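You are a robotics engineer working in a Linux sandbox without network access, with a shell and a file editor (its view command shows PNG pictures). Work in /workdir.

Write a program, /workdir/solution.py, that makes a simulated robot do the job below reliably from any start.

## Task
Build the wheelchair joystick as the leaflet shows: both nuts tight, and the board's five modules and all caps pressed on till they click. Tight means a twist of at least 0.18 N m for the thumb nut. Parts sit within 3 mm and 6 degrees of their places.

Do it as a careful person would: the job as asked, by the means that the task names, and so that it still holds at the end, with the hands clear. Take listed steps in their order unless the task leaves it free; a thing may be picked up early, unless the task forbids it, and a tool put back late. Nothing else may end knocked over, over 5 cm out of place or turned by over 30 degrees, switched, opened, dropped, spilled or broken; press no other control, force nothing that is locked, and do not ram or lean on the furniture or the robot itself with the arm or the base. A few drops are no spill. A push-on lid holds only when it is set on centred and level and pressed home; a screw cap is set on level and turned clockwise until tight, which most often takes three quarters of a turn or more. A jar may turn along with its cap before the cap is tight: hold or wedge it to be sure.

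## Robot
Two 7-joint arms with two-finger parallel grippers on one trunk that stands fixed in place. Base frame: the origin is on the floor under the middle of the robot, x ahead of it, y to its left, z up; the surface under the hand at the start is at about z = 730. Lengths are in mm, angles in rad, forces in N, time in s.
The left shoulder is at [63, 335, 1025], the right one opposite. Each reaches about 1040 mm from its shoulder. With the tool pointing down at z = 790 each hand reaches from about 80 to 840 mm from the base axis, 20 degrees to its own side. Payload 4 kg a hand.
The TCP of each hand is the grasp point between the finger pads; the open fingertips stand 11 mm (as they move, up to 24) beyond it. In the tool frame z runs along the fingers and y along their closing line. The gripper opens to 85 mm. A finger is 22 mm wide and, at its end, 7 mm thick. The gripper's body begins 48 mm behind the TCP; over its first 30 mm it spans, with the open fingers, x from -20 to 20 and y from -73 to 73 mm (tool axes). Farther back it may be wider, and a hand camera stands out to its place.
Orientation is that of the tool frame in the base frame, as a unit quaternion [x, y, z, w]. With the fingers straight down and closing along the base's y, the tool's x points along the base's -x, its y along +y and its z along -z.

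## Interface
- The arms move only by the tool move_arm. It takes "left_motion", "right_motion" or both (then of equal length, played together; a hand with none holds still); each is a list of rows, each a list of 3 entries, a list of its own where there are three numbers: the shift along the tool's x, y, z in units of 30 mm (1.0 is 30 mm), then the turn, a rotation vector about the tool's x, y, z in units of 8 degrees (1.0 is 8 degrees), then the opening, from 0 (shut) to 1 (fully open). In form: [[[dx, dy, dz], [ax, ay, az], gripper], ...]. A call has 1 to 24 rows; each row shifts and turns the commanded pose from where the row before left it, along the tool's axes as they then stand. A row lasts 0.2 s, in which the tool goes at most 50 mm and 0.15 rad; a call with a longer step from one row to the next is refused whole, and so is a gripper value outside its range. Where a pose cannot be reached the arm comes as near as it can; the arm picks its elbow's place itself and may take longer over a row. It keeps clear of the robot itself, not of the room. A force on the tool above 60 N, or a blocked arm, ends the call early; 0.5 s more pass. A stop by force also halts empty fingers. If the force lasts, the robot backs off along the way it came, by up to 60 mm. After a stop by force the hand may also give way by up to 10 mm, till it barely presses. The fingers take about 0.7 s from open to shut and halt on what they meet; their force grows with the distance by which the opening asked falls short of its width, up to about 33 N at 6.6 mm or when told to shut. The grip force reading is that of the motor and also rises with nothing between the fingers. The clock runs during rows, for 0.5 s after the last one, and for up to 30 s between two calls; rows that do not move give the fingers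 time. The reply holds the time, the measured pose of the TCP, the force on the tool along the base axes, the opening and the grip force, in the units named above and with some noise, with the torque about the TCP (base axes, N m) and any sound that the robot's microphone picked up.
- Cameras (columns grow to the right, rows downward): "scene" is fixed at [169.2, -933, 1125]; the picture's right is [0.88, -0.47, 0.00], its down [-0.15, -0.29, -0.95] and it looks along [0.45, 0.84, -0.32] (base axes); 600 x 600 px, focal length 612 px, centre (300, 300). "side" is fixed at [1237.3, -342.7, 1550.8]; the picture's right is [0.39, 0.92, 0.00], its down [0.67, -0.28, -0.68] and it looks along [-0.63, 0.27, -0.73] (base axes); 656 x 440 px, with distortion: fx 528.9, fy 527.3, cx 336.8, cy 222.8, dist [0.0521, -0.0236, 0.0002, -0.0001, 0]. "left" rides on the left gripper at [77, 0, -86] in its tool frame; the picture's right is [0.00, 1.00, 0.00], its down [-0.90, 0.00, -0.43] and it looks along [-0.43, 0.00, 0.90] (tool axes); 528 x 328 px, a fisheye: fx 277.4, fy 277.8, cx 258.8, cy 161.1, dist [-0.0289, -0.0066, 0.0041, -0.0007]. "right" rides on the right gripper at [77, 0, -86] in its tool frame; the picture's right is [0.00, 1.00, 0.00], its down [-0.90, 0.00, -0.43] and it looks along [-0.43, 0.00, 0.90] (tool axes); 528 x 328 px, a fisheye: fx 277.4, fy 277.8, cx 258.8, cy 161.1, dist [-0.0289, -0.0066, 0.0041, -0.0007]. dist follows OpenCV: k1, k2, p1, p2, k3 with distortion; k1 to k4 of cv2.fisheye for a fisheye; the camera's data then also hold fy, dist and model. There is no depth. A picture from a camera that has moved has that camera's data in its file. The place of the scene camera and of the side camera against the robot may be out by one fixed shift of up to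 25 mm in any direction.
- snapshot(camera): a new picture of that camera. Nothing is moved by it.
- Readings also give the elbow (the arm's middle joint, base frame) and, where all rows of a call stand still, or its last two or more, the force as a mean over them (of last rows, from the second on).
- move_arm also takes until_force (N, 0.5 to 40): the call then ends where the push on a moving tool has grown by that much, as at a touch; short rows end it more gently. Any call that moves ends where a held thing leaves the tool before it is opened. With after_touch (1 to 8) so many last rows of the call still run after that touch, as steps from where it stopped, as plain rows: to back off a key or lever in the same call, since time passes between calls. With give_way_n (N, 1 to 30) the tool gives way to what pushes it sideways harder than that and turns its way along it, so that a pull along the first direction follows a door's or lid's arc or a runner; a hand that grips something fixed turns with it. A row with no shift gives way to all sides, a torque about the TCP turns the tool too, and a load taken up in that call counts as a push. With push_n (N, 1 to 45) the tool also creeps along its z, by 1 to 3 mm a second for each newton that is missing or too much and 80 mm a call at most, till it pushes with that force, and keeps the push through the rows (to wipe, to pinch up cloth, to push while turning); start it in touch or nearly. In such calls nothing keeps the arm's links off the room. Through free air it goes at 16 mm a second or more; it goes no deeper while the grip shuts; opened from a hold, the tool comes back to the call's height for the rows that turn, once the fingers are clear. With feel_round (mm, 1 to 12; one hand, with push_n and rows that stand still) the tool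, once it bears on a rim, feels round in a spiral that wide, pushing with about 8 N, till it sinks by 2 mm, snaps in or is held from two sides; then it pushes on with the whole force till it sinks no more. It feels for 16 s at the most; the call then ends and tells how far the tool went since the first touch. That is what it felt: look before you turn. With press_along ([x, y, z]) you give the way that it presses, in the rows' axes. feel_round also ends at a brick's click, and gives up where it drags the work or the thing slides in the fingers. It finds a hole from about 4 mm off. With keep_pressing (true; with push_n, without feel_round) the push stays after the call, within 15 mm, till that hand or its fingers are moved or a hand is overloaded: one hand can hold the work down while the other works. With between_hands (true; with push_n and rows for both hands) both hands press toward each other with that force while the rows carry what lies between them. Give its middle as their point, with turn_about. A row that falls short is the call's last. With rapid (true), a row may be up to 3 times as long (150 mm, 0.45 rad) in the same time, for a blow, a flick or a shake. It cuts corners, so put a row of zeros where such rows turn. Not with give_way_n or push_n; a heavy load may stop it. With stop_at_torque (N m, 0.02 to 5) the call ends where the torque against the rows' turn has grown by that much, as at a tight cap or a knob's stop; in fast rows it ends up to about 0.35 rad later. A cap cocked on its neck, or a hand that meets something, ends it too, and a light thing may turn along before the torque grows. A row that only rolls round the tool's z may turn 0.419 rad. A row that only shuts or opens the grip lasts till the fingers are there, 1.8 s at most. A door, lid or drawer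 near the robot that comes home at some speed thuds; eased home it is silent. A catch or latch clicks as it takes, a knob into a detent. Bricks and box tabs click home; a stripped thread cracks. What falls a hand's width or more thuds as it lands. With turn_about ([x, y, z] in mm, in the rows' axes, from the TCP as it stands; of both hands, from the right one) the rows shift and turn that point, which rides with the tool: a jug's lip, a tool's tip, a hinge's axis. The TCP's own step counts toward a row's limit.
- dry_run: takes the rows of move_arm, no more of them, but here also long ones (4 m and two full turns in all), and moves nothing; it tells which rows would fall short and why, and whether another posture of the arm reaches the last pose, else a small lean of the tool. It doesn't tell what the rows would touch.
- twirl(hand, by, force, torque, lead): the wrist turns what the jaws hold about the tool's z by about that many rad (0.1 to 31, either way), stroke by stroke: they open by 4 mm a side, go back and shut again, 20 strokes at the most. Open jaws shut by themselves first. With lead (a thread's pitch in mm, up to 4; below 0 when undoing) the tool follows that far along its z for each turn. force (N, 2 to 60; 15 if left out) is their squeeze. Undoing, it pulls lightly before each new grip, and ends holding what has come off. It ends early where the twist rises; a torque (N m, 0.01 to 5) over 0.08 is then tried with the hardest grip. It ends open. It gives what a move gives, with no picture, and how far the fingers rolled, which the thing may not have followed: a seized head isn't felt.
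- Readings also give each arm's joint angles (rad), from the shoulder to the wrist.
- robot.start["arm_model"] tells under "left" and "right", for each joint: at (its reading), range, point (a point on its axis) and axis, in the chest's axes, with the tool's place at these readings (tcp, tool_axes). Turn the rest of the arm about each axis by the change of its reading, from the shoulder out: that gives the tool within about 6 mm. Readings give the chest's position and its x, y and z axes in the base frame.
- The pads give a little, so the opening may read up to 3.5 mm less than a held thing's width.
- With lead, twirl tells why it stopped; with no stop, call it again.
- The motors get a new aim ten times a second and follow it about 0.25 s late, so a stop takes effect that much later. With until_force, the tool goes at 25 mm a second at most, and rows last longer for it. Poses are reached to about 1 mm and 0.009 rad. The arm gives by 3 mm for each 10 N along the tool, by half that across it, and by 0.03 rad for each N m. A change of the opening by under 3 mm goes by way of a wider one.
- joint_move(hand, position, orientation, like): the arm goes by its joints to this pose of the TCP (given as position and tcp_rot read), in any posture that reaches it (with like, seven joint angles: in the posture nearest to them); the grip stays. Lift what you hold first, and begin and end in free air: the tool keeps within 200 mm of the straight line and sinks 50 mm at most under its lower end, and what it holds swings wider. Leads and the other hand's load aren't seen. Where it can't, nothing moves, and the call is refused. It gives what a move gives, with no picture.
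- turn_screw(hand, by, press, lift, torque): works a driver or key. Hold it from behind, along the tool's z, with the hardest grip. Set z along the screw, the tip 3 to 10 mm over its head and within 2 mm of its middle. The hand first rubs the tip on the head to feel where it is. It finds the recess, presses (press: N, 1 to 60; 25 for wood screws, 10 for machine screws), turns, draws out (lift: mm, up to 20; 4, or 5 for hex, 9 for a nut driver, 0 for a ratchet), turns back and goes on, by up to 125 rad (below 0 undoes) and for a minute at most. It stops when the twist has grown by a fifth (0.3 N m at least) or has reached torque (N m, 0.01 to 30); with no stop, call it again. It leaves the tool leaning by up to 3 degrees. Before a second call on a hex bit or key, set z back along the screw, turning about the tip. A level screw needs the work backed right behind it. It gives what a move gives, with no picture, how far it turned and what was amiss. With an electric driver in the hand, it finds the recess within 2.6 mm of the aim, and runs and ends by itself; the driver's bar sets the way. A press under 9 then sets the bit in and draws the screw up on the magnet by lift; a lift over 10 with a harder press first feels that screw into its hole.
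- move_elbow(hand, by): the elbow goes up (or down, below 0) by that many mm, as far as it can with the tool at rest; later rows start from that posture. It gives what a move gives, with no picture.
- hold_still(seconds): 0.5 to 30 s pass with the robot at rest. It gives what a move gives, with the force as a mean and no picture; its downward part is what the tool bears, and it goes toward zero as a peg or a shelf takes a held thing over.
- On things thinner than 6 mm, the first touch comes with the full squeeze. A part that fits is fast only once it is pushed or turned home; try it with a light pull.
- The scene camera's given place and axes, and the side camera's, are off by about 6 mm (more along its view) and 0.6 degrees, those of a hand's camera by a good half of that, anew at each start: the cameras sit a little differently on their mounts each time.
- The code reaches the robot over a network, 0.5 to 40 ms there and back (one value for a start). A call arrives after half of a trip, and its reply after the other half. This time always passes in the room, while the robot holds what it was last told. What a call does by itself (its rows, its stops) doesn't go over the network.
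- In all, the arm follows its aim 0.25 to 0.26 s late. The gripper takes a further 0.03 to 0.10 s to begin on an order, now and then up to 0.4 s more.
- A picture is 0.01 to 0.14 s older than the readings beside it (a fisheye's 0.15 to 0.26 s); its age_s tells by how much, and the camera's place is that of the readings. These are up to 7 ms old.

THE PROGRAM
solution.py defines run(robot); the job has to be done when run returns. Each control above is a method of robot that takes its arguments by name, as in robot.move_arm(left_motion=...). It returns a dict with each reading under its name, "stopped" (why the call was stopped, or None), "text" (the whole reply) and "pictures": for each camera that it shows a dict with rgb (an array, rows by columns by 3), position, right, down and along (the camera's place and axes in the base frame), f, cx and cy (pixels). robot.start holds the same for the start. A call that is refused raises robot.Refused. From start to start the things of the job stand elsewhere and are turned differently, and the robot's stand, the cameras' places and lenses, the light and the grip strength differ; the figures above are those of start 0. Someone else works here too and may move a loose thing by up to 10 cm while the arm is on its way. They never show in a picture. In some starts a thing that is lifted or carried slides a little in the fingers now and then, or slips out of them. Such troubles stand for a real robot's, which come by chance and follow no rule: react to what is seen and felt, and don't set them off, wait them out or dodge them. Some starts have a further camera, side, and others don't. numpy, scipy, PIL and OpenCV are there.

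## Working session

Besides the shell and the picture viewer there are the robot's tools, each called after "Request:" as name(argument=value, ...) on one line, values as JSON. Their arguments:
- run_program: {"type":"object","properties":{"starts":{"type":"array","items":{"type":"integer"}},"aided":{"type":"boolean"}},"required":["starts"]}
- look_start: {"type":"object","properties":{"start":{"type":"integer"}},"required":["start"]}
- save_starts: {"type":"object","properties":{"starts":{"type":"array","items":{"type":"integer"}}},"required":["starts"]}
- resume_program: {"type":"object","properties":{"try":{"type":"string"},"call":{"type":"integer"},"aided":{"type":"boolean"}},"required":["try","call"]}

Start 0 reads:
t: 0.0
left_position: [459.7, 7.7, 972.4]
left_tcp_rot: [0.0, 1.0, 0.0, 0.0]
left_wrist_force: [0.7, 0.1, -0.3]
left_wrist_torque: [-0.02, 0.02, 0.04]
left_gripper_width: 85.1
left_grip_force: 0.0
left_joint angles: [0.515, 0.56, -0.272, 1.358, 0.152, 1.243, 2.346]
left_elbow: [257.0, 223.4, 1380.9]
right_position: [563.6, -406.0, 989.3]
right_tcp_rot: [0.0, 1.0, 0.0, 0.0]
right_wrist_force: [-0.1, -0.6, 0.4]
right_wrist_torque: [0.0, -0.01, 0.04]
right_gripper_width: 85.2
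right_grip_force: 0.1
right_joint angles: [0.438, 0.7, 1.114, 1.374, -0.623, 1.442, -2.489]
right_elbow: [312.3, -221.4, 1342.9]
chest position: [-0.0, -0.0, 1024.8]
chest axes: [[1.0, -0.0004, 0.0], [0.0004, 1.0, 0.0], [0.0, 0.0, 1.0]]
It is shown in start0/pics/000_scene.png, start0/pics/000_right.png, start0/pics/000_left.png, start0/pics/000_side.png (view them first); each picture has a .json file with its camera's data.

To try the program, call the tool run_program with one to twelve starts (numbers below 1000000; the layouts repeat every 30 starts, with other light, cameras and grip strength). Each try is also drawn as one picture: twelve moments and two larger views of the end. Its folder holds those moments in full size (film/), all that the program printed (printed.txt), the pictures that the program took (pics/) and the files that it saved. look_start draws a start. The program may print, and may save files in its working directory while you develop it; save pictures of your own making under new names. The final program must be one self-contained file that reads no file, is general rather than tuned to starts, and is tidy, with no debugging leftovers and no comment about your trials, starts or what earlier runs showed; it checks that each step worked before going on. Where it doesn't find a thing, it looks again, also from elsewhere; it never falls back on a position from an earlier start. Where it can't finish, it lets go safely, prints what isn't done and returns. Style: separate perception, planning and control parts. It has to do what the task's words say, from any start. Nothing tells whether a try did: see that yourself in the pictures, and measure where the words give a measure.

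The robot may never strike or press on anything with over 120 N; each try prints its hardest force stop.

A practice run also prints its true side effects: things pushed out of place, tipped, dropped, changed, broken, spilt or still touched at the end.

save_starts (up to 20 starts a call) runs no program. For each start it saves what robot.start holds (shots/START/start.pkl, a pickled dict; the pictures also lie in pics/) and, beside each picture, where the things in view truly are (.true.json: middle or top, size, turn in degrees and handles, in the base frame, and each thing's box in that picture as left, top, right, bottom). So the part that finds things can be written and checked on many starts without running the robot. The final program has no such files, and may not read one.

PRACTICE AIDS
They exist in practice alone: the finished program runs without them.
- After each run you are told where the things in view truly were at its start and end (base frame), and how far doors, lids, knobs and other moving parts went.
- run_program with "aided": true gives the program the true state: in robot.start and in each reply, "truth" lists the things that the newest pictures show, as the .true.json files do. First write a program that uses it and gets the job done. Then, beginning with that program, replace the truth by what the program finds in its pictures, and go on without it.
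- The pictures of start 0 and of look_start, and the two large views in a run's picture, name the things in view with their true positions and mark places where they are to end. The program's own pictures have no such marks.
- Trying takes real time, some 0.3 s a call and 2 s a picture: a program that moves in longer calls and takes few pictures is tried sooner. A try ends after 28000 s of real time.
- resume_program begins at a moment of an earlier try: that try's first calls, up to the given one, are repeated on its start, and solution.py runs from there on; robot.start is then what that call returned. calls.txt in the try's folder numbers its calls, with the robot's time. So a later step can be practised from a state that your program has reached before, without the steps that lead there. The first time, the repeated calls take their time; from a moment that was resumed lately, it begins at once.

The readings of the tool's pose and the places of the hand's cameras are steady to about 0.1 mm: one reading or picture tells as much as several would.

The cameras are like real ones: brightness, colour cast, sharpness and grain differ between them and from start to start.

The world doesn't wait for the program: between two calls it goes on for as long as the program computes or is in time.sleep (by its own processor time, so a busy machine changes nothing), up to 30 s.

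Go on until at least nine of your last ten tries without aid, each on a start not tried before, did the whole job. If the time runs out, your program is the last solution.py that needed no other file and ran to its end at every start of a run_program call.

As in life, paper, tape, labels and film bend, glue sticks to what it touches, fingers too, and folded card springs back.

```bash
cd /workdir; ls -laR . | head -50; cat start0/pics/*.json; nproc; free -g; python3 -c "import cv2, scipy, numpy; print(cv2.__version__, scipy.__version__, numpy.__version__)"
```

```text
.:
total 16
drwxr-xr-x  4 agent agent 4096 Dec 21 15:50 .
drwxr-xr-x 22 root  root  4096 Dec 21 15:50 ..
drwxr-xr-x  2 agent agent 4096 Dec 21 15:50 pics
drwxr-xr-x  3 agent agent 4096 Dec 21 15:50 start0

./pics:
total 8
drwxr-xr-x 2 agent agent 4096 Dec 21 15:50 .
drwxr-xr-x 4 agent agent 4096 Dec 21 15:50 ..

./start0:
total 12
drwxr-xr-x 3 agent agent 4096 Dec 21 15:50 .
drwxr-xr-x 4 agent agent 4096 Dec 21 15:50 ..
drwxr-xr-x 2 agent agent 4096 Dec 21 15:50 pics

./start0/pics:
total 1408
drwxr-xr-x 2 agent agent   4096 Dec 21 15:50 .
drwxr-xr-x 3 agent agent   4096 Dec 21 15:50 ..
-rw-r--r-- 1 agent agent    268 Jan  1  1970 000_left.json
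-rw-r--r-- 1 agent agent 251050 Jan  1  1970 000_left.png
-rw-r--r-- 1 agent agent    270 Jan  1  1970 000_right.json
-rw-r--r-- 1 agent agent 236248 Jan  1  1970 000_right.png
-rw-r--r-- 1 agent agent    195 Jan  1  1970 000_scene.json
-rw-r--r-- 1 agent agent 502567 Jan  1  1970 000_scene.png
-rw-r--r-- 1 agent agent    275 Jan  1  1970 000_side.json
-rw-r--r-- 1 agent agent 419218 Jan  1  1970 000_side.png
{"position": [383.3, 8.3, 1058.5], "right": [-0.0016, 1.0, 0.0001], "down": [0.9036, 0.0014, 0.4285], "along": [0.4285, 0.0008, -0.9036], "f": 277.4, "cx": 258.8, "cy": 161.1, "fy": 277.8, "dist": [-0.0289, -0.0066, 0.0041, -0.0007], "model": "fisheye", "age_s": 0.22}{"position": [486.6, -405.4, 1075.5], "right": [-0.0017, 1.0, -0.0], "down": [0.9035, 0.0015, 0.4286], "along": [0.4286, 0.0007, -0.9035], "f": 277.4, "cx": 258.8, "cy": 161.1, "fy": 277.8, "dist": [-0.0289, -0.0066, 0.0041, -0.0007], "model": "fisheye", "age_s": 0.224}{"position": [169.2, -933.0, 1125.0], "right": [0.8826, -0.4702, 0.0], "down": [-0.1519, -0.2851, -0.9464], "along": [0.445, 0.8353, -0.323], "f": 612.4, "cx": 300.0, "cy": 300.0, "age_s": 0.051}{"position": [1237.3, -342.7, 1550.8], "right": [0.3893, 0.9211, 0.0], "down": [0.6715, -0.2838, -0.6845], "along": [-0.6305, 0.2665, -0.729], "f": 528.9, "cx": 336.8, "cy": 222.8, "fy": 527.3, "dist": [0.0521, -0.0236, 0.0002, -0.0001, 0], "model": "radial", "age_s": 0.042}2
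               total        used        free      shared  buff/cache   available
Mem:               3           0           3           0           0           3
Swap:              0           0           0
4.12.0 1.16.1 2.3.5
```

View /workdir/start0/pics/000_scene.png

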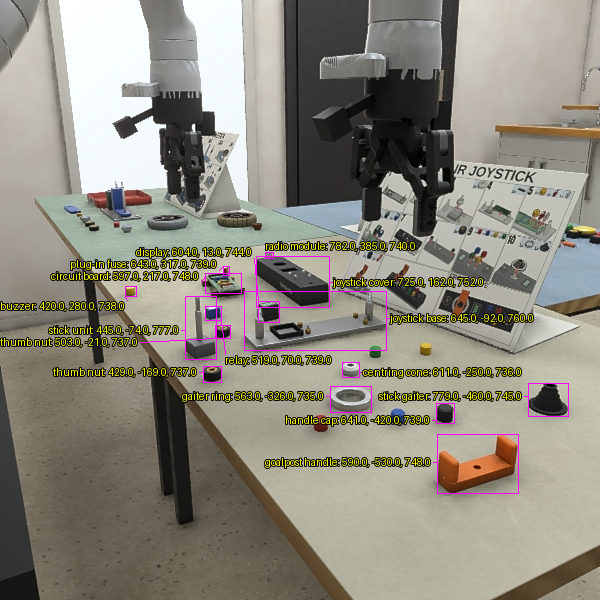

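View /workdir/start0/pics/000_right.png

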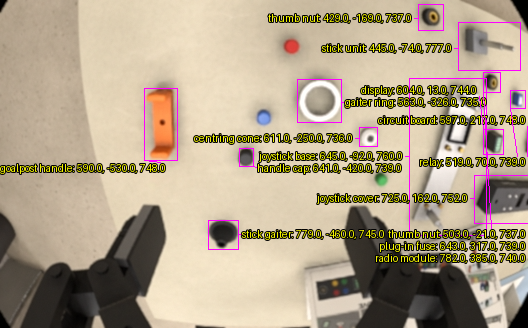

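View /workdir/start0/pics/000_left.png

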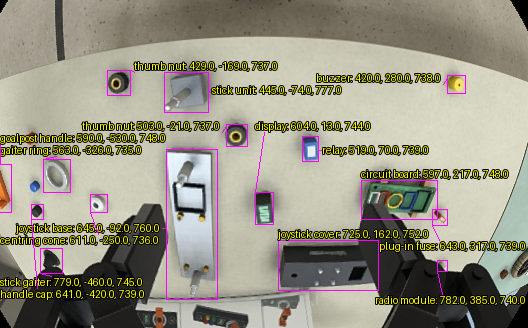

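View /workdir/start0/pics/000_side.png

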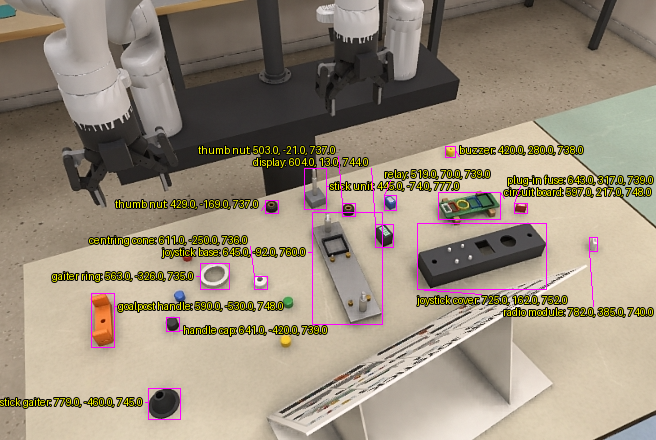

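Request:
save_starts(starts=[0,1,2,3,4,5,6,7,8,9,10,11,12,13,14,15,16,17,18,19])

```text
shots/0: start.pkl, pics/000_scene.true.json, pics/000_right.true.json, pics/000_left.true.json, pics/000_side.true.json
shots/1: start.pkl, pics/000_scene.true.json, pics/000_right.true.json, pics/000_left.true.json, pics/000_side.true.json
shots/2: start.pkl, pics/000_scene.true.json, pics/000_right.true.json, pics/000_left.true.json, pics/000_side.true.json
shots/3: start.pkl, pics/000_scene.true.json, pics/000_right.true.json, pics/000_left.true.json, pics/000_side.true.json
shots/4: start.pkl, pics/000_scene.true.json, pics/000_right.true.json, pics/000_left.true.json, pics/000_side.true.json
shots/5: start.pkl, pics/000_scene.true.json, pics/000_right.true.json, pics/000_left.true.json, pics/000_side.true.json
shots/6: start.pkl, pics/000_scene.true.json, pics/000_right.true.json, pics/000_left.true.json, pics/000_side.true.json
shots/7: start.pkl, pics/000_scene.true.json, pics/000_right.true.json, pics/000_left.true.json, pics/000_side.true.json
shots/8: start.pkl, pics/000_scene.true.json, pics/000_right.true.json, pics/000_left.true.json, pics/000_side.true.json
shots/9: start.pkl, pics/000_scene.true.json, pics/000_right.true.json, pics/000_left.true.json, pics/000_side.true.json
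shots/10: start.pkl, pics/000_scene.true.json, pics/000_right.true.json, pics/000_left.true.json, pics/000_side.true.json
shots/11: start.pkl, pics/000_scene.true.json, pics/000_right.true.json, pics/000_left.true.json, pics/000_side.true.json
shots/12: start.pkl, pics/000_scene.true.json, pics/000_right.true.json, pics/000_left.true.json, pics/000_side.true.json
shots/13: start.pkl, pics/000_scene.true.json, pics/000_right.true.json, pics/000_left.true.json, pics/000_side.true.json
shots/14: start.pkl, pics/000_scene.true.json, pics/000_right.true.json, pics/000_left.true.json, pics/000_side.true.json
shots/15: start.pkl, pics/000_scene.true.json, pics/000_right.true.json, pics/000_left.true.json, pics/000_side.true.json
shots/16: start.pkl, pics/000_scene.true.json, pics/000_right.true.json, pics/000_left.true.json, pics/000_side.true.json
shots/17: start.pkl, pics/000_scene.true.json, pics/000_right.true.json, pics/000_left.true.json, pics/000_side.true.json
shots/18: start.pkl, pics/000_scene.true.json, pics/000_right.true.json, pics/000_left.true.json, pics/000_side.true.json
shots/19: start.pkl, pics/000_scene.true.json, pics/000_right.true.json, pics/000_left.true.json, pics/000_side.true.json
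```

Request:
save_starts(starts=[20,21,22,23,24,25,26,27,28,29])

```text
shots/20: start.pkl, pics/000_scene.true.json, pics/000_right.true.json, pics/000_left.true.json, pics/000_side.true.json
shots/21: start.pkl, pics/000_scene.true.json, pics/000_right.true.json, pics/000_left.true.json, pics/000_side.true.json
shots/22: start.pkl, pics/000_scene.true.json, pics/000_right.true.json, pics/000_left.true.json, pics/000_side.true.json
shots/23: start.pkl, pics/000_scene.true.json, pics/000_right.true.json, pics/000_left.true.json, pics/000_side.true.json
shots/24: start.pkl, pics/000_scene.true.json, pics/000_right.true.json, pics/000_left.true.json, pics/000_side.true.json
shots/25: start.pkl, pics/000_scene.true.json, pics/000_right.true.json, pics/000_left.true.json, pics/000_side.true.json
shots/26: start.pkl, pics/000_scene.true.json, pics/000_right.true.json, pics/000_left.true.json, pics/000_side.true.json
shots/27: start.pkl, pics/000_scene.true.json, pics/000_right.true.json, pics/000_left.true.json, pics/000_side.true.json
shots/28: start.pkl, pics/000_scene.true.json, pics/000_right.true.json, pics/000_left.true.json, pics/000_side.true.json
shots/29: start.pkl, pics/000_scene.true.json, pics/000_right.true.json, pics/000_left.true.json, pics/000_side.true.json
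```

```bash
cd /workdir; ls -R shots/0; cat shots/0/pics/000_side.true.json; echo; python3 -c "
import pickle
d=pickle.load(open('shots/0/start.pkl','rb'))
for k,v in d.items():
    if k=='pictures':
        for c,p in v.items(): print(c,{a:(b.shape if a=='rgb' else b) for a,b in p.items()})
    else: print(k,':',v)
"
```

```text
shots/0:
pics
start.pkl

shots/0/pics:
000_left.json
000_left.png
000_left.true.json
000_right.json
000_right.png
000_right.true.json
000_scene.json
000_scene.png
000_scene.true.json
000_side.json
000_side.png
000_side.true.json
{"time_s": 0.0, "things": [{"name": "joystick base", "centre": [645.0, -92.0, 760.0], "size": [240.0, 60.0, 61.0], "yaw": -4.0, "tilt": 0, "foot_top_z": [730.0, 791.0], "box": [312, 212, 382, 324]}, {"name": "stick unit", "centre": [445.0, -74.0, 777.0], "size": [36.0, 36.0, 94.0], "yaw": 95.0, "tilt": 0, "foot_top_z": [730.0, 824.0], "box": [304, 168, 326, 209]}, {"name": "centring cone", "centre": [611.0, -250.0, 736.0], "size": [25.0, 24.0, 13.0], "yaw": -3.0, "tilt": 0, "foot_top_z": [730.0, 743.0], "box": [254, 276, 267, 289]}, {"name": "stick gaiter", "centre": [779.0, -460.0, 745.0], "size": [48.0, 48.0, 31.0], "yaw": 114.0, "tilt": 0, "foot_top_z": [730.0, 761.0], "box": [148, 388, 180, 419]}, {"name": "gaiter ring", "centre": [563.0, -326.0, 735.0], "size": [54.0, 54.0, 11.0], "yaw": 33.0, "tilt": 0, "foot_top_z": [730.0, 741.0], "box": [200, 263, 229, 289]}, {"name": "goalpost handle", "centre": [590.0, -530.0, 748.0], "size": [26.0, 86.0, 36.0], "yaw": 86.0, "tilt": 0, "foot_top_z": [730.0, 766.0], "box": [91, 293, 114, 347]}, {"name": "circuit board", "centre": [597.0, 217.0, 748.0], "size": [122.0, 46.0, 8.0], "yaw": -97.0, "tilt": 0, "foot_top_z": [744.0, 752.0], "box": [438, 192, 500, 219]}, {"name": "joystick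 cover", "centre": [725.0, 162.0, 752.0], "size": [240.0, 60.0, 45.0], "yaw": -94.0, "tilt": 0, "foot_top_z": [730.0, 775.0], "box": [417, 223, 546, 289]}, {"name": "handle cap", "centre": [641.0, -420.0, 739.0], "size": [20.0, 20.0, 18.0], "yaw": -87.0, "tilt": 0, "foot_top_z": [730.0, 748.0], "box": [166, 317, 179, 331]}, {"name": "plug-in fuse", "centre": [643.0, 317.0, 739.0], "size": [8.0, 21.0, 19.0], "yaw": 146.0, "tilt": 0, "foot_top_z": [730.0, 749.0], "box": [514, 203, 527, 213]}, {"name": "radio module", "centre": [782.0, 385.0, 740.0], "size": [8.0, 18.0, 21.0], "yaw": -128.0, "tilt": 0, "foot_top_z": [730.0, 751.0], "box": [589, 237, 597, 251]}, {"name": "buzzer", "centre": [420.0, 280.0, 738.0], "size": [20.0, 20.0, 16.0], "yaw": 16.0, "tilt": 0, "foot_top_z": [730.0, 746.0], "box": [445, 146, 455, 157]}, {"name": "relay", "centre": [519.0, 70.0, 739.0], "size": [16.0, 24.0, 19.0], "yaw": -83.0, "tilt": 0, "foot_top_z": [730.0, 749.0], "box": [384, 195, 396, 210]}, {"name": "display", "centre": [604.0, 13.0, 744.0], "size": [22.0, 32.0, 28.0], "yaw": 96.0, "tilt": 0, "foot_top_z": [730.0, 758.0], "box": [375, 224, 393, 247]}, {"name": "thumb nut", "centre": [503.0, -21.0, 737.0], "size": [26.0, 26.0, 14.0], "yaw": -95.0, "tilt": 0, "foot_top_z": [730.0, 744.0], "box": [342, 203, 355, 216]}, {"name": "thumb nut", "centre": [429.0, -169.0, 737.0], "size": [26.0, 26.0, 14.0], "yaw": -159.0, "tilt": 0, "foot_top_z": [730.0, 744.0], "box": [265, 200, 278, 213]}]}
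stopped : None
text : t: 0.0
left_position: [459.7, 7.7, 972.4]
left_tcp_rot: [0.0, 1.0, 0.0, 0.0]
left_wrist_force: [0.7, 0.1, -0.3]
left_wrist_torque: [-0.02, 0.02, 0.04]
left_gripper_width: 85.1
left_grip_force: 0.0
left_joint angles: [0.515, 0.56, -0.272, 1.358, 0.152, 1.243, 2.346]
left_elbow: [257.0, 223.4, 1380.9]
right_position: [563.6, -406.0, 989.3]
right_tcp_rot: [0.0, 1.0, 0.0, 0.0]
right_wrist_force: [-0.1, -0.6, 0.4]
right_wrist_torque: [0.0, -0.01, 0.04]
right_gripper_width: 85.2
right_grip_force: 0.1
right_joint angles: [0.438, 0.7, 1.114, 1.374, -0.623, 1.442, -2.489]
right_elbow: [312.3, -221.4, 1342.9]
chest position: [-0.0, -0.0, 1024.8]
chest axes: [[1.0, -0.0004, 0.0], [0.0004, 1.0, 0.0], [0.0, 0.0, 1.0]]
t : 0.0
left_position : [459.7, 7.7, 972.4]
left_tcp_rot : [0.0, 1.0, 0.0, 0.0]
left_wrist_force : [0.7, 0.1, -0.3]
left_wrist_torque : [-0.02, 0.02, 0.04]
left_gripper_width : 85.1
left_grip_force : 0.0
left_joint angles : [0.515, 0.56, -0.272, 1.358, 0.152, 1.243, 2.346]
left_elbow : [257.0, 223.4, 1380.9]
right_position : [563.6, -406.0, 989.3]
right_tcp_rot : [0.0, 1.0, 0.0, 0.0]
right_wrist_force : [-0.1, -0.6, 0.4]
right_wrist_torque : [0.0, -0.01, 0.04]
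right_gripper_width : 85.2
right_grip_force : 0.1
right_joint angles : [0.438, 0.7, 1.114, 1.374, -0.623, 1.442, -2.489]
right_elbow : [312.3, -221.4, 1342.9]
chest position : [-0.0, -0.0, 1024.8]
chest axes : [[1.0, -0.0004, 0.0], [0.0004, 1.0, 0.0], [0.0, 0.0, 1.0]]
scene {'position': array([ 169.2, -933. , 1125. ]), 'right': array([ 0.8826, -0.4702,  0.    ]), 'down': array([-0.1519, -0.2851, -0.9464]), 'along': array([ 0.445 ,  0.8353, -0.323 ]), 'f': 612.4, 'cx': 300.0, 'cy': 300.0, 'age_s': 0.051, 'rgb': (600, 600, 3)}
right {'position': array([ 486.6, -405.4, 1075.5]), 'right': array([-0.0017,  1.    , -0.    ]), 'down': array([0.9035, 0.0015, 0.4286]), 'along': array([ 4.286e-01,  7.000e-04, -9.035e-01]), 'f': 277.4, 'cx': 258.8, 'cy': 161.1, 'fy': 277.8, 'dist': array([-0.0289, -0.0066,  0.0041, -0.0007]), 'model': 'fisheye', 'age_s': 0.224, 'rgb': (328, 528, 3)}
left {'position': array([ 383.3,    8.3, 1058.5]), 'right': array([-1.6e-03,  1.0e+00,  1.0e-04]), 'down': array([0.9036, 0.0014, 0.4285]), 'along': array([ 4.285e-01,  8.000e-04, -9.036e-01]), 'f': 277.4, 'cx': 258.8, 'cy': 161.1, 'fy': 277.8, 'dist': array([-0.0289, -0.0066,  0.0041, -0.0007]), 'model': 'fisheye', 'age_s': 0.22, 'rgb': (328, 528, 3)}
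side {'position': array([1237.3, -342.7, 1550.8]), 'right': array([0.3893, 0.9211, 0.    ]), 'down': array([ 0.6715, -0.2838, -0.6845]), 'along': array([-0.6305,  0.2665, -0.729 ]), 'f': 528.9, 'cx': 336.8, 'cy': 222.8, 'fy': 527.3, 'dist': array([ 0.0521, -0.0236,  0.0002, -0.0001,  0.    ]), 'model': 'radial', 'age_s': 0.042, 'rgb': (440, 656, 3)}
arm_model : {'left': {'at': [0.51452, 0.56025, -0.27314, 1.35839, 0.15202, 1.2432, 2.34537], 'range': [[-3.05433, 3.05433], [-2.19911, 2.19911], [-3.05433, 3.05433], [0.03491, 2.53073], [-3.05433, 3.05433], [-2.04204, 2.04204], [-3.05433, 3.05433]], 'point': [[60.0, 330.0, -128.4], [62.6, 334.7, 0.0], [163.1, 285.2, 178.2], [256.2, 225.6, 357.3], [389.8, 79.8, 291.2], [459.8, 8.0, 257.1], [459.7, 7.9, 89.7]], 'axis': [[0.0, 0.0, -1.0], [0.4921, 0.8706, 0.0], [0.4626, -0.2615, 0.8471], [0.6727, 0.7259, -0.1433], [0.662, -0.677, -0.3217], [0.715, 0.6991, 0.0], [0.0, -0.0001, -1.0]], 'slides': [False, False, False, False, False, False, False], 'tcp': [459.7, 7.9, -52.4], 'tool_axes': [[-1.0, 0.0004, 0.0], [0.0004, 1.0, -0.0001], [0.0, -0.0001, -1.0]]}, 'right': {'at': [0.4386, 0.69988, 1.11352, 1.3734, -0.62238, 1.44147, -2.48936], 'range': [[-3.05433, 3.05433], [-2.19911, 2.19911], [-3.05433, 3.05433], [0.03491, 2.53073], [-3.05433, 3.05433], [-2.04204, 2.04204], [-3.05433, 3.05433]], 'point': [[60.0, -330.0, -128.4], [62.3, -334.9, 0.0], [187.7, -283.1, 160.9], [313.1, -221.1, 318.1], [480.1, -342.2, 287.6], [563.7, -405.9, 274.0], [563.8, -405.7, 106.5]], 'axis': [[0.0, 0.0, 1.0], [-0.4247, 0.9053, 0.0], [-0.5832, -0.2736, -0.7649], [0.4338, 0.6912, -0.578], [-0.7879, 0.6022, 0.1288], [0.6073, 0.7945, 0.0001], [-0.0002, 0.0, 1.0]], 'slides': [False, False, False, False, False, False, False], 'tcp': [563.9, -405.7, -35.5], 'tool_axes':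 [[-1.0, 0.0003, -0.0002], [0.0003, 1.0, 0.0], [0.0002, 0.0, -1.0]]}}
```

```bash
cd /workdir; python3 -c "
import json,glob,pickle
for s in range(30):
    th={}
    d=pickle.load(open(f'shots/{s}/start.pkl','rb'))
    L=[]
    for f in glob.glob(f'shots/{s}/pics/*.true.json'):
        for t in json.load(open(f))['things']:
            key=(t['name'],tuple(t['centre']))
            th[key]=t
    print('==',s,list(d['pictures']),d['left_position'],d['right_position'],d['left_tcp_rot'],d['right_tcp_rot'], d['chest position'])
    if s<6:
      for k in sorted(th): 
        t=th[k]; print('   ',t['name'],t['centre'],t['size'],t['yaw'],t['tilt'],t['foot_top_z'], {a:b for a,b in t.items() if a not in ('name','centre','size','yaw','tilt','foot_top_z','box')})
"
```

```text
== 0 ['scene', 'right', 'left', 'side'] [459.7, 7.7, 972.4] [563.6, -406.0, 989.3] [0.0, 1.0, 0.0, 0.0] [0.0, 1.0, 0.0, 0.0] [-0.0, -0.0, 1024.8]
    buzzer [420.0, 280.0, 738.0] [20.0, 20.0, 16.0] 16.0 0 [730.0, 746.0] {}
    centring cone [611.0, -250.0, 736.0] [25.0, 24.0, 13.0] -3.0 0 [730.0, 743.0] {}
    circuit board [597.0, 217.0, 748.0] [122.0, 46.0, 8.0] -97.0 0 [744.0, 752.0] {}
    display [604.0, 13.0, 744.0] [22.0, 32.0, 28.0] 96.0 0 [730.0, 758.0] {}
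    gaiter ring [563.0, -326.0, 735.0] [54.0, 54.0, 11.0] 33.0 0 [730.0, 741.0] {}
    goalpost handle [590.0, -530.0, 748.0] [26.0, 86.0, 36.0] 86.0 0 [730.0, 766.0] {}
    handle cap [641.0, -420.0, 739.0] [20.0, 20.0, 18.0] -87.0 0 [730.0, 748.0] {}
    joystick base [645.0, -92.0, 760.0] [240.0, 60.0, 61.0] -4.0 0 [730.0, 791.0] {}
    joystick cover [725.0, 162.0, 752.0] [240.0, 60.0, 45.0] -94.0 0 [730.0, 775.0] {}
    plug-in fuse [643.0, 317.0, 739.0] [8.0, 21.0, 19.0] 146.0 0 [730.0, 749.0] {}
    radio module [782.0, 385.0, 740.0] [8.0, 18.0, 21.0] -128.0 0 [730.0, 751.0] {}
    relay [519.0, 70.0, 739.0] [16.0, 24.0, 19.0] -83.0 0 [730.0, 749.0] {}
    stick gaiter [779.0, -460.0, 745.0] [48.0, 48.0, 31.0] 114.0 0 [730.0, 761.0] {}
    stick unit [445.0, -74.0, 777.0] [36.0, 36.0, 94.0] 95.0 0 [730.0, 824.0] {}
    thumb nut [429.0, -169.0, 737.0] [26.0, 26.0, 14.0] -159.0 0 [730.0, 744.0] {}
    thumb nut [503.0, -21.0, 737.0] [26.0, 26.0, 14.0] -95.0 0 [730.0, 744.0] {}
== 1 ['scene', 'right', 'left', 'side'] [524.4, 143.2, 1016.6] [460.0, -289.6, 1066.0] [0.0, 1.0, 0.0, 0.0] [0.001, 1.0, 0.0, 0.001] [0.1, -0.0, 1024.8]
    buzzer [878.0, 90.0, 738.0] [20.0, 20.0, 16.0] 2.0 0 [730.0, 746.0] {}
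    centring cone [726.0, -107.0, 736.0] [25.0, 24.0, 13.0] 33.0 0 [730.0, 743.0] {}
    circuit board [477.0, 206.0, 748.0] [122.0, 46.0, 8.0] -90.0 0 [744.0, 752.0] {}
    display [429.0, 335.0, 744.0] [22.0, 32.0, 28.0] 180.0 0 [730.0, 758.0] {}
    gaiter ring [565.0, -530.0, 735.0] [54.0, 54.0, 11.0] -102.0 0 [730.0, 741.0] {}
    goalpost handle [719.0, -214.0, 748.0] [26.0, 86.0, 36.0] -173.0 0 [730.0, 766.0] {}
    handle cap [565.0, -429.0, 739.0] [20.0, 20.0, 18.0] -89.0 0 [730.0, 748.0] {}
    joystick base [614.0, -35.0, 760.0] [240.0, 60.0, 61.0] -97.0 0 [730.0, 791.0] {}
    joystick cover [720.0, 170.0, 752.0] [240.0, 60.0, 45.0] -92.0 0 [730.0, 775.0] {}
    plug-in fuse [431.0, 378.0, 739.0] [8.0, 21.0, 19.0] 40.0 0 [730.0, 749.0] {}
    radio module [630.0, 340.0, 740.0] [8.0, 18.0, 21.0] -154.0 0 [730.0, 751.0] {}
    relay [733.0, 403.0, 739.0] [16.0, 24.0, 19.0] -31.0 0 [730.0, 749.0] {}
    stick gaiter [469.0, -188.0, 745.0] [48.0, 48.0, 31.0] 93.0 0 [730.0, 761.0] {}
    stick unit [529.0, 387.0, 777.0] [36.0, 36.0, 94.0] 109.0 0 [730.0, 824.0] {}
    thumb nut [654.0, -382.0, 737.0] [26.0, 26.0, 14.0] -129.0 0 [730.0, 744.0] {}
    thumb nut [739.0, -33.0, 737.0] [26.0, 26.0, 14.0] -157.0 0 [730.0, 744.0] {}
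== 2 ['scene', 'right', 'left', 'side'] [537.8, 77.4, 1012.2] [479.2, -404.3, 1001.9] [0.0, 1.0, 0.0, 0.0] [0.0, 1.0, 0.0, 0.0] [-0.1, 0.1, 1024.7]
    buzzer [586.0, 17.0, 738.0] [20.0, 20.0, 16.0] -175.0 0 [730.0, 746.0] {}
    centring cone [728.0, -80.0, 736.0] [25.0, 24.0, 13.0] 85.0 0 [730.0, 743.0] {}
    circuit board [547.0, 190.0, 748.0] [122.0, 46.0, 8.0] -86.0 0 [744.0, 752.0] {}
    display [475.0, 99.0, 744.0] [22.0, 32.0, 28.0] 166.0 0 [730.0, 758.0] {}
    gaiter ring [600.0, -457.0, 735.0] [54.0, 54.0, 11.0] -90.0 0 [730.0, 741.0] {}
    goalpost handle [438.0, -479.0, 748.0] [26.0, 86.0, 36.0] 115.0 0 [730.0, 766.0] {}
    handle cap [713.0, -368.0, 739.0] [20.0, 20.0, 18.0] 87.0 0 [730.0, 748.0] {}
    joystick base [650.0, -119.0, 760.0] [240.0, 60.0, 61.0] -93.0 0 [730.0, 791.0] {}
    joystick cover [656.0, 146.0, 752.0] [240.0, 60.0, 45.0] -84.0 0 [730.0, 775.0] {}
    plug-in fuse [402.0, 403.0, 739.0] [8.0, 21.0, 19.0] 20.0 0 [730.0, 749.0] {}
    radio module [741.0, 100.0, 740.0] [8.0, 18.0, 21.0] -80.0 0 [730.0, 751.0] {}
    relay [511.0, 288.0, 739.0] [16.0, 24.0, 19.0] 124.0 0 [730.0, 749.0] {}
    stick gaiter [451.0, -185.0, 745.0] [48.0, 48.0, 31.0] -56.0 0 [730.0, 761.0] {}
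    stick unit [515.0, -28.0, 777.0] [36.0, 36.0, 94.0] 135.0 0 [730.0, 824.0] {}
    thumb nut [498.0, -258.0, 737.0] [26.0, 26.0, 14.0] 50.0 0 [730.0, 744.0] {}
    thumb nut [544.0, -363.0, 737.0] [26.0, 26.0, 14.0] 8.0 0 [730.0, 744.0] {}
== 3 ['scene', 'right', 'left', 'side'] [453.6, 74.5, 1035.8] [474.6, -345.2, 1004.4] [0.0, 1.0, 0.0, 0.0] [0.001, 1.0, 0.0, 0.0] [0.2, -0.1, 1024.7]
    buzzer [504.0, 255.0, 738.0] [20.0, 20.0, 16.0] -99.0 0 [730.0, 746.0] {}
    centring cone [489.0, -67.0, 736.0] [25.0, 24.0, 13.0] -153.0 0 [730.0, 743.0] {}
    circuit board [635.0, 256.0, 748.0] [122.0, 46.0, 8.0] -103.0 0 [744.0, 752.0] {}
    display [554.0, 260.0, 744.0] [22.0, 32.0, 28.0] -156.0 0 [730.0, 758.0] {}
    gaiter ring [762.0, -70.0, 735.0] [54.0, 54.0, 11.0] 56.0 0 [730.0, 741.0] {}
    goalpost handle [863.0, -379.0, 748.0] [26.0, 86.0, 36.0] -172.0 0 [730.0, 766.0] {}
    handle cap [507.0, -123.0, 739.0] [20.0, 20.0, 18.0] -109.0 0 [730.0, 748.0] {}
    joystick base [654.0, -46.0, 760.0] [240.0, 60.0, 61.0] -92.0 0 [730.0, 791.0] {}
    joystick cover [824.0, 221.0, 752.0] [240.0, 60.0, 45.0] -168.0 0 [730.0, 775.0] {}
    plug-in fuse [469.0, 154.0, 739.0] [8.0, 21.0, 19.0] -142.0 0 [730.0, 749.0] {}
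    radio module [647.0, 372.0, 740.0] [8.0, 18.0, 21.0] 142.0 0 [730.0, 751.0] {}
    relay [635.0, 125.0, 739.0] [16.0, 24.0, 19.0] -54.0 0 [730.0, 749.0] {}
    stick gaiter [497.0, -234.0, 745.0] [48.0, 48.0, 31.0] 173.0 0 [730.0, 761.0] {}
    stick unit [522.0, 3.0, 777.0] [36.0, 36.0, 94.0] 4.0 0 [730.0, 824.0] {}
    thumb nut [649.0, -219.0, 737.0] [26.0, 26.0, 14.0] -174.0 0 [730.0, 744.0] {}
    thumb nut [784.0, -546.0, 737.0] [26.0, 26.0, 14.0] 39.0 0 [730.0, 744.0] {}
== 4 ['scene', 'right', 'left', 'side'] [528.4, 127.2, 1009.1] [561.7, -368.8, 1019.5] [0.0, 1.0, 0.0, 0.0] [0.0, 1.0, 0.0, 0.0] [0.0, 0.1, 1024.7]
    buzzer [563.0, 105.0, 738.0] [20.0, 20.0, 16.0] 117.0 0 [730.0, 746.0] {}
    centring cone [469.0, 268.0, 736.0] [25.0, 24.0, 13.0] -170.0 0 [730.0, 743.0] {}
    circuit board [609.0, 274.0, 748.0] [122.0, 46.0, 8.0] -77.0 0 [744.0, 752.0] {}
    display [659.0, 395.0, 744.0] [22.0, 32.0, 28.0] 125.0 0 [730.0, 758.0] {}
    gaiter ring [704.0, -360.0, 735.0] [54.0, 54.0, 11.0] 61.0 0 [730.0, 741.0] {}
    goalpost handle [875.0, -296.0, 748.0] [26.0, 86.0, 36.0] 120.0 0 [730.0, 766.0] {}
    handle cap [753.0, 8.0, 739.0] [20.0, 20.0, 18.0] -14.0 0 [730.0, 748.0] {}
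    joystick base [583.0, -76.0, 760.0] [240.0, 60.0, 61.0] 59.0 0 [730.0, 791.0] {}
    joystick cover [841.0, 285.0, 752.0] [240.0, 60.0, 45.0] 15.0 0 [730.0, 775.0] {}
    plug-in fuse [397.0, 166.0, 739.0] [8.0, 21.0, 19.0] -18.0 0 [730.0, 749.0] {}
    radio module [614.0, 387.0, 740.0] [8.0, 18.0, 21.0] 34.0 0 [730.0, 751.0] {}
    relay [613.0, 174.0, 739.0] [16.0, 24.0, 19.0] -39.0 0 [730.0, 749.0] {}
    stick gaiter [762.0, -279.0, 745.0] [48.0, 48.0, 31.0] -91.0 0 [730.0, 761.0] {}
    stick unit [432.0, -78.0, 777.0] [36.0, 36.0, 94.0] -35.0 0 [730.0, 824.0] {}
    thumb nut [439.0, -17.0, 737.0] [26.0, 26.0, 14.0] 50.0 0 [730.0, 744.0] {}
    thumb nut [654.0, -239.0, 737.0] [26.0, 26.0, 14.0] 26.0 0 [730.0, 744.0] {}
== 5 ['scene', 'right', 'left', 'side'] [515.2, 173.5, 1021.8] [424.3, -177.2, 1075.4] [0.0, 1.0, 0.0, 0.001] [0.001, 1.0, 0.0, 0.0] [0.1, -0.1, 1024.8]
    buzzer [789.0, 280.0, 738.0] [20.0, 20.0, 16.0] -32.0 0 [730.0, 746.0] {}
    centring cone [632.0, -2.0, 736.0] [25.0, 24.0, 13.0] -41.0 0 [730.0, 743.0] {}
    circuit board [523.0, 250.0, 748.0] [122.0, 46.0, 8.0] -102.0 0 [744.0, 752.0] {}
    display [411.0, 342.0, 744.0] [22.0, 32.0, 28.0] 21.0 0 [730.0, 758.0] {}
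    gaiter ring [576.0, -166.0, 735.0] [54.0, 54.0, 11.0] 99.0 0 [730.0, 741.0] {}
    goalpost handle [571.0, -361.0, 748.0] [26.0, 86.0, 36.0] -112.0 0 [730.0, 766.0] {}
    handle cap [376.0, -243.0, 739.0] [20.0, 20.0, 18.0] -107.0 0 [730.0, 748.0] {}
    joystick base [503.0, 45.0, 760.0] [240.0, 60.0, 61.0] -109.0 0 [730.0, 791.0] {}
    joystick cover [694.0, 273.0, 752.0] [240.0, 60.0, 45.0] -89.0 0 [730.0, 775.0] {}
    plug-in fuse [541.0, 492.0, 739.0] [8.0, 21.0, 19.0] 177.0 0 [730.0, 749.0] {}
    radio module [735.0, 87.0, 740.0] [8.0, 18.0, 21.0] -99.0 0 [730.0, 751.0] {}
    relay [520.0, 401.0, 739.0] [16.0, 24.0, 19.0] -50.0 0 [730.0, 749.0] {}
    stick gaiter [661.0, -302.0, 745.0] [48.0, 48.0, 31.0] 9.0 0 [730.0, 761.0] {}
    stick unit [392.0, 36.0, 777.0] [36.0, 36.0, 94.0] 30.0 0 [730.0, 824.0] {}
    thumb nut [553.0, -256.0, 737.0] [26.0, 26.0, 14.0] -118.0 0 [730.0, 744.0] {}
    thumb nut [744.0, -77.0, 737.0] [26.0, 26.0, 14.0] -78.0 0 [730.0, 744.0] {}
== 6 ['scene', 'right', 'left', 'side'] [537.4, 78.7, 987.5] [462.5, -393.5, 1073.8] [0.0, 1.0, 0.0, 0.0] [0.0, 1.0, 0.0, 0.001] [0.1, -0.0, 1024.9]
== 7 ['scene', 'right', 'left', 'side'] [452.9, 78.9, 1074.3] [503.4, -458.7, 1066.4] [0.001, 1.0, 0.0, 0.0] [0.0, 1.0, 0.0, 0.001] [-0.0, 0.1, 1024.7]
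== 8 ['scene', 'right', 'left', 'side'] [373.8, 42.0, 1059.8] [490.9, -390.2, 1045.2] [0.0, 1.0, 0.0, 0.0] [0.0, 1.0, 0.0, 0.001] [-0.0, -0.0, 1024.9]
== 9 ['scene', 'right', 'left', 'side'] [443.3, 121.4, 1044.0] [489.3, -236.5, 1013.5] [0.0, 1.0, 0.0, 0.0] [0.001, 1.0, 0.0, 0.001] [0.1, 0.2, 1024.7]
== 10 ['scene', 'right', 'left', 'side'] [488.5, 238.6, 1011.4] [525.4, -138.6, 971.1] [0.0, 1.0, 0.0, 0.0] [0.0, 1.0, 0.0, 0.0] [-0.0, 0.2, 1024.7]
== 11 ['scene', 'right', 'left', 'side'] [512.7, 180.0, 998.6] [491.2, -232.6, 1038.3] [0.0, 1.0, 0.0, 0.0] [0.001, 1.0, 0.0, 0.001] [-0.0, -0.1, 1024.8]
== 12 ['scene', 'right', 'left', 'side'] [455.9, 59.2, 997.0] [523.1, -427.2, 1004.7] [0.0, 1.0, 0.0, 0.0] [0.0, 1.0, 0.0, 0.0] [0.0, -0.1, 1025.0]
== 13 ['scene', 'right', 'left', 'side'] [503.0, 205.6, 981.9] [571.0, -364.9, 993.0] [0.0, 1.0, 0.0, 0.0] [0.0, 1.0, 0.0, 0.0] [0.1, -0.1, 1024.9]
== 14 ['scene', 'right', 'left', 'side'] [531.1, 114.4, 986.6] [529.9, -335.5, 983.5] [0.0, 1.0, 0.0, 0.0] [0.001, 1.0, 0.0, 0.001] [-0.0, 0.0, 1024.7]
== 15 ['scene', 'right', 'left', 'side'] [452.6, 82.6, 1054.2] [501.4, -376.5, 1003.7] [0.0, 1.0, 0.0, 0.0] [0.0, 1.0, 0.0, 0.0] [-0.1, -0.0, 1024.7]
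== 16 ['scene', 'right', 'left', 'side'] [539.9, 61.0, 1068.6] [473.8, -358.3, 1022.0] [0.0, 1.0, 0.0, 0.0] [0.0, 1.0, 0.0, 0.001] [-0.1, -0.0, 1024.6]
== 17 ['scene', 'right', 'left', 'side'] [543.3, 13.5, 1074.5] [425.2, -460.9, 1062.7] [0.0, 1.0, 0.0, 0.0] [0.0, 1.0, 0.0, 0.0] [-0.1, -0.0, 1024.7]
== 18 ['scene', 'right', 'left', 'side'] [450.4, 92.2, 1078.3] [486.9, -241.3, 983.9] [0.0, 1.0, 0.0, 0.0] [0.001, 1.0, 0.0, 0.001] [0.0, -0.1, 1024.6]
== 19 ['scene', 'right', 'left', 'side'] [520.1, 157.0, 970.3] [486.0, -243.5, 1071.1] [0.0, 1.0, 0.0, 0.0] [0.001, 1.0, 0.0, 0.001] [0.2, -0.1, 1024.8]
== 20 ['scene', 'right', 'left', 'side'] [376.0, -12.6, 1024.6] [453.8, -418.2, 1053.4] [0.0, 1.0, 0.0, 0.0] [0.0, 1.0, 0.0, 0.0] [0.0, -0.2, 1024.8]
== 21 ['scene', 'right', 'left', 'side'] [502.7, 206.3, 1009.6] [507.0, -196.0, 975.2] [0.0, 1.0, 0.0, 0.0] [0.0, 1.0, 0.0, 0.0] [0.1, 0.1, 1024.9]
== 22 ['scene', 'right', 'left', 'side'] [454.9, 67.9, 1033.4] [444.8, -312.8, 1036.6] [0.001, 1.0, -0.001, 0.0] [0.001, 1.0, 0.0, 0.001] [-0.0, -0.0, 1024.9]
== 23 ['scene', 'right', 'left', 'side'] [522.9, 148.1, 1004.7] [484.1, -247.3, 1048.5] [0.0, 1.0, 0.0, 0.0] [0.001, 1.0, 0.0, 0.001] [-0.0, 0.1, 1024.5]
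== 24 ['scene', 'right', 'left', 'side'] [504.8, 201.2, 1039.6] [462.7, -285.3, 1049.2] [0.0, 1.0, 0.0, 0.0] [0.001, 1.0, 0.0, 0.0] [-0.1, -0.1, 1024.9]
== 25 ['scene', 'right', 'left', 'side'] [529.5, 122.4, 972.9] [448.5, -306.9, 1067.3] [0.0, 1.0, 0.0, 0.0] [0.001, 1.0, 0.0, 0.0] [-0.0, -0.1, 1025.0]
== 26 ['scene', 'right', 'left', 'side'] [537.3, 81.7, 975.2] [470.6, -272.1, 1055.3] [0.0, 1.0, 0.0, 0.0] [0.001, 1.0, 0.0, 0.0] [-0.1, -0.0, 1024.8]
== 27 ['scene', 'right', 'left', 'side'] [505.9, 198.4, 1039.4] [490.6, -234.1, 1056.7] [0.0, 1.0, 0.0, 0.0] [0.001, 1.0, 0.0, 0.001] [-0.1, -0.2, 1024.9]
== 28 ['scene', 'right', 'left', 'side'] [531.0, 115.1, 983.6] [496.3, -383.1, 978.2] [0.0, 1.0, 0.0, 0.0] [0.0, 1.0, 0.0, 0.001] [-0.1, 0.1, 1024.8]
== 29 ['scene', 'right', 'left', 'side'] [456.2, 55.2, 994.5] [512.4, -361.8, 970.3] [0.0, 1.0, 0.0, 0.0] [-0.001, 1.0, 0.0, 0.001] [0.1, -0.0, 1024.9]
```

```bash
cd /workdir; mkdir -p tmp; python3 -c "
import cv2,numpy as np
ims=[cv2.imread(f'shots/{s}/pics/000_scene.png') for s in range(6)]
print([i.shape for i in ims])
ims=[cv2.resize(i,(600,600)) for i in ims]
cv2.imwrite('tmp/a.png',np.vstack([np.hstack(ims[:3]),np.hstack(ims[3:])]))
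"
```

```text
[(600, 600, 3), (600, 600, 3), (600, 600, 3), (600, 600, 3), (600, 600, 3), (600, 600, 3)]
```

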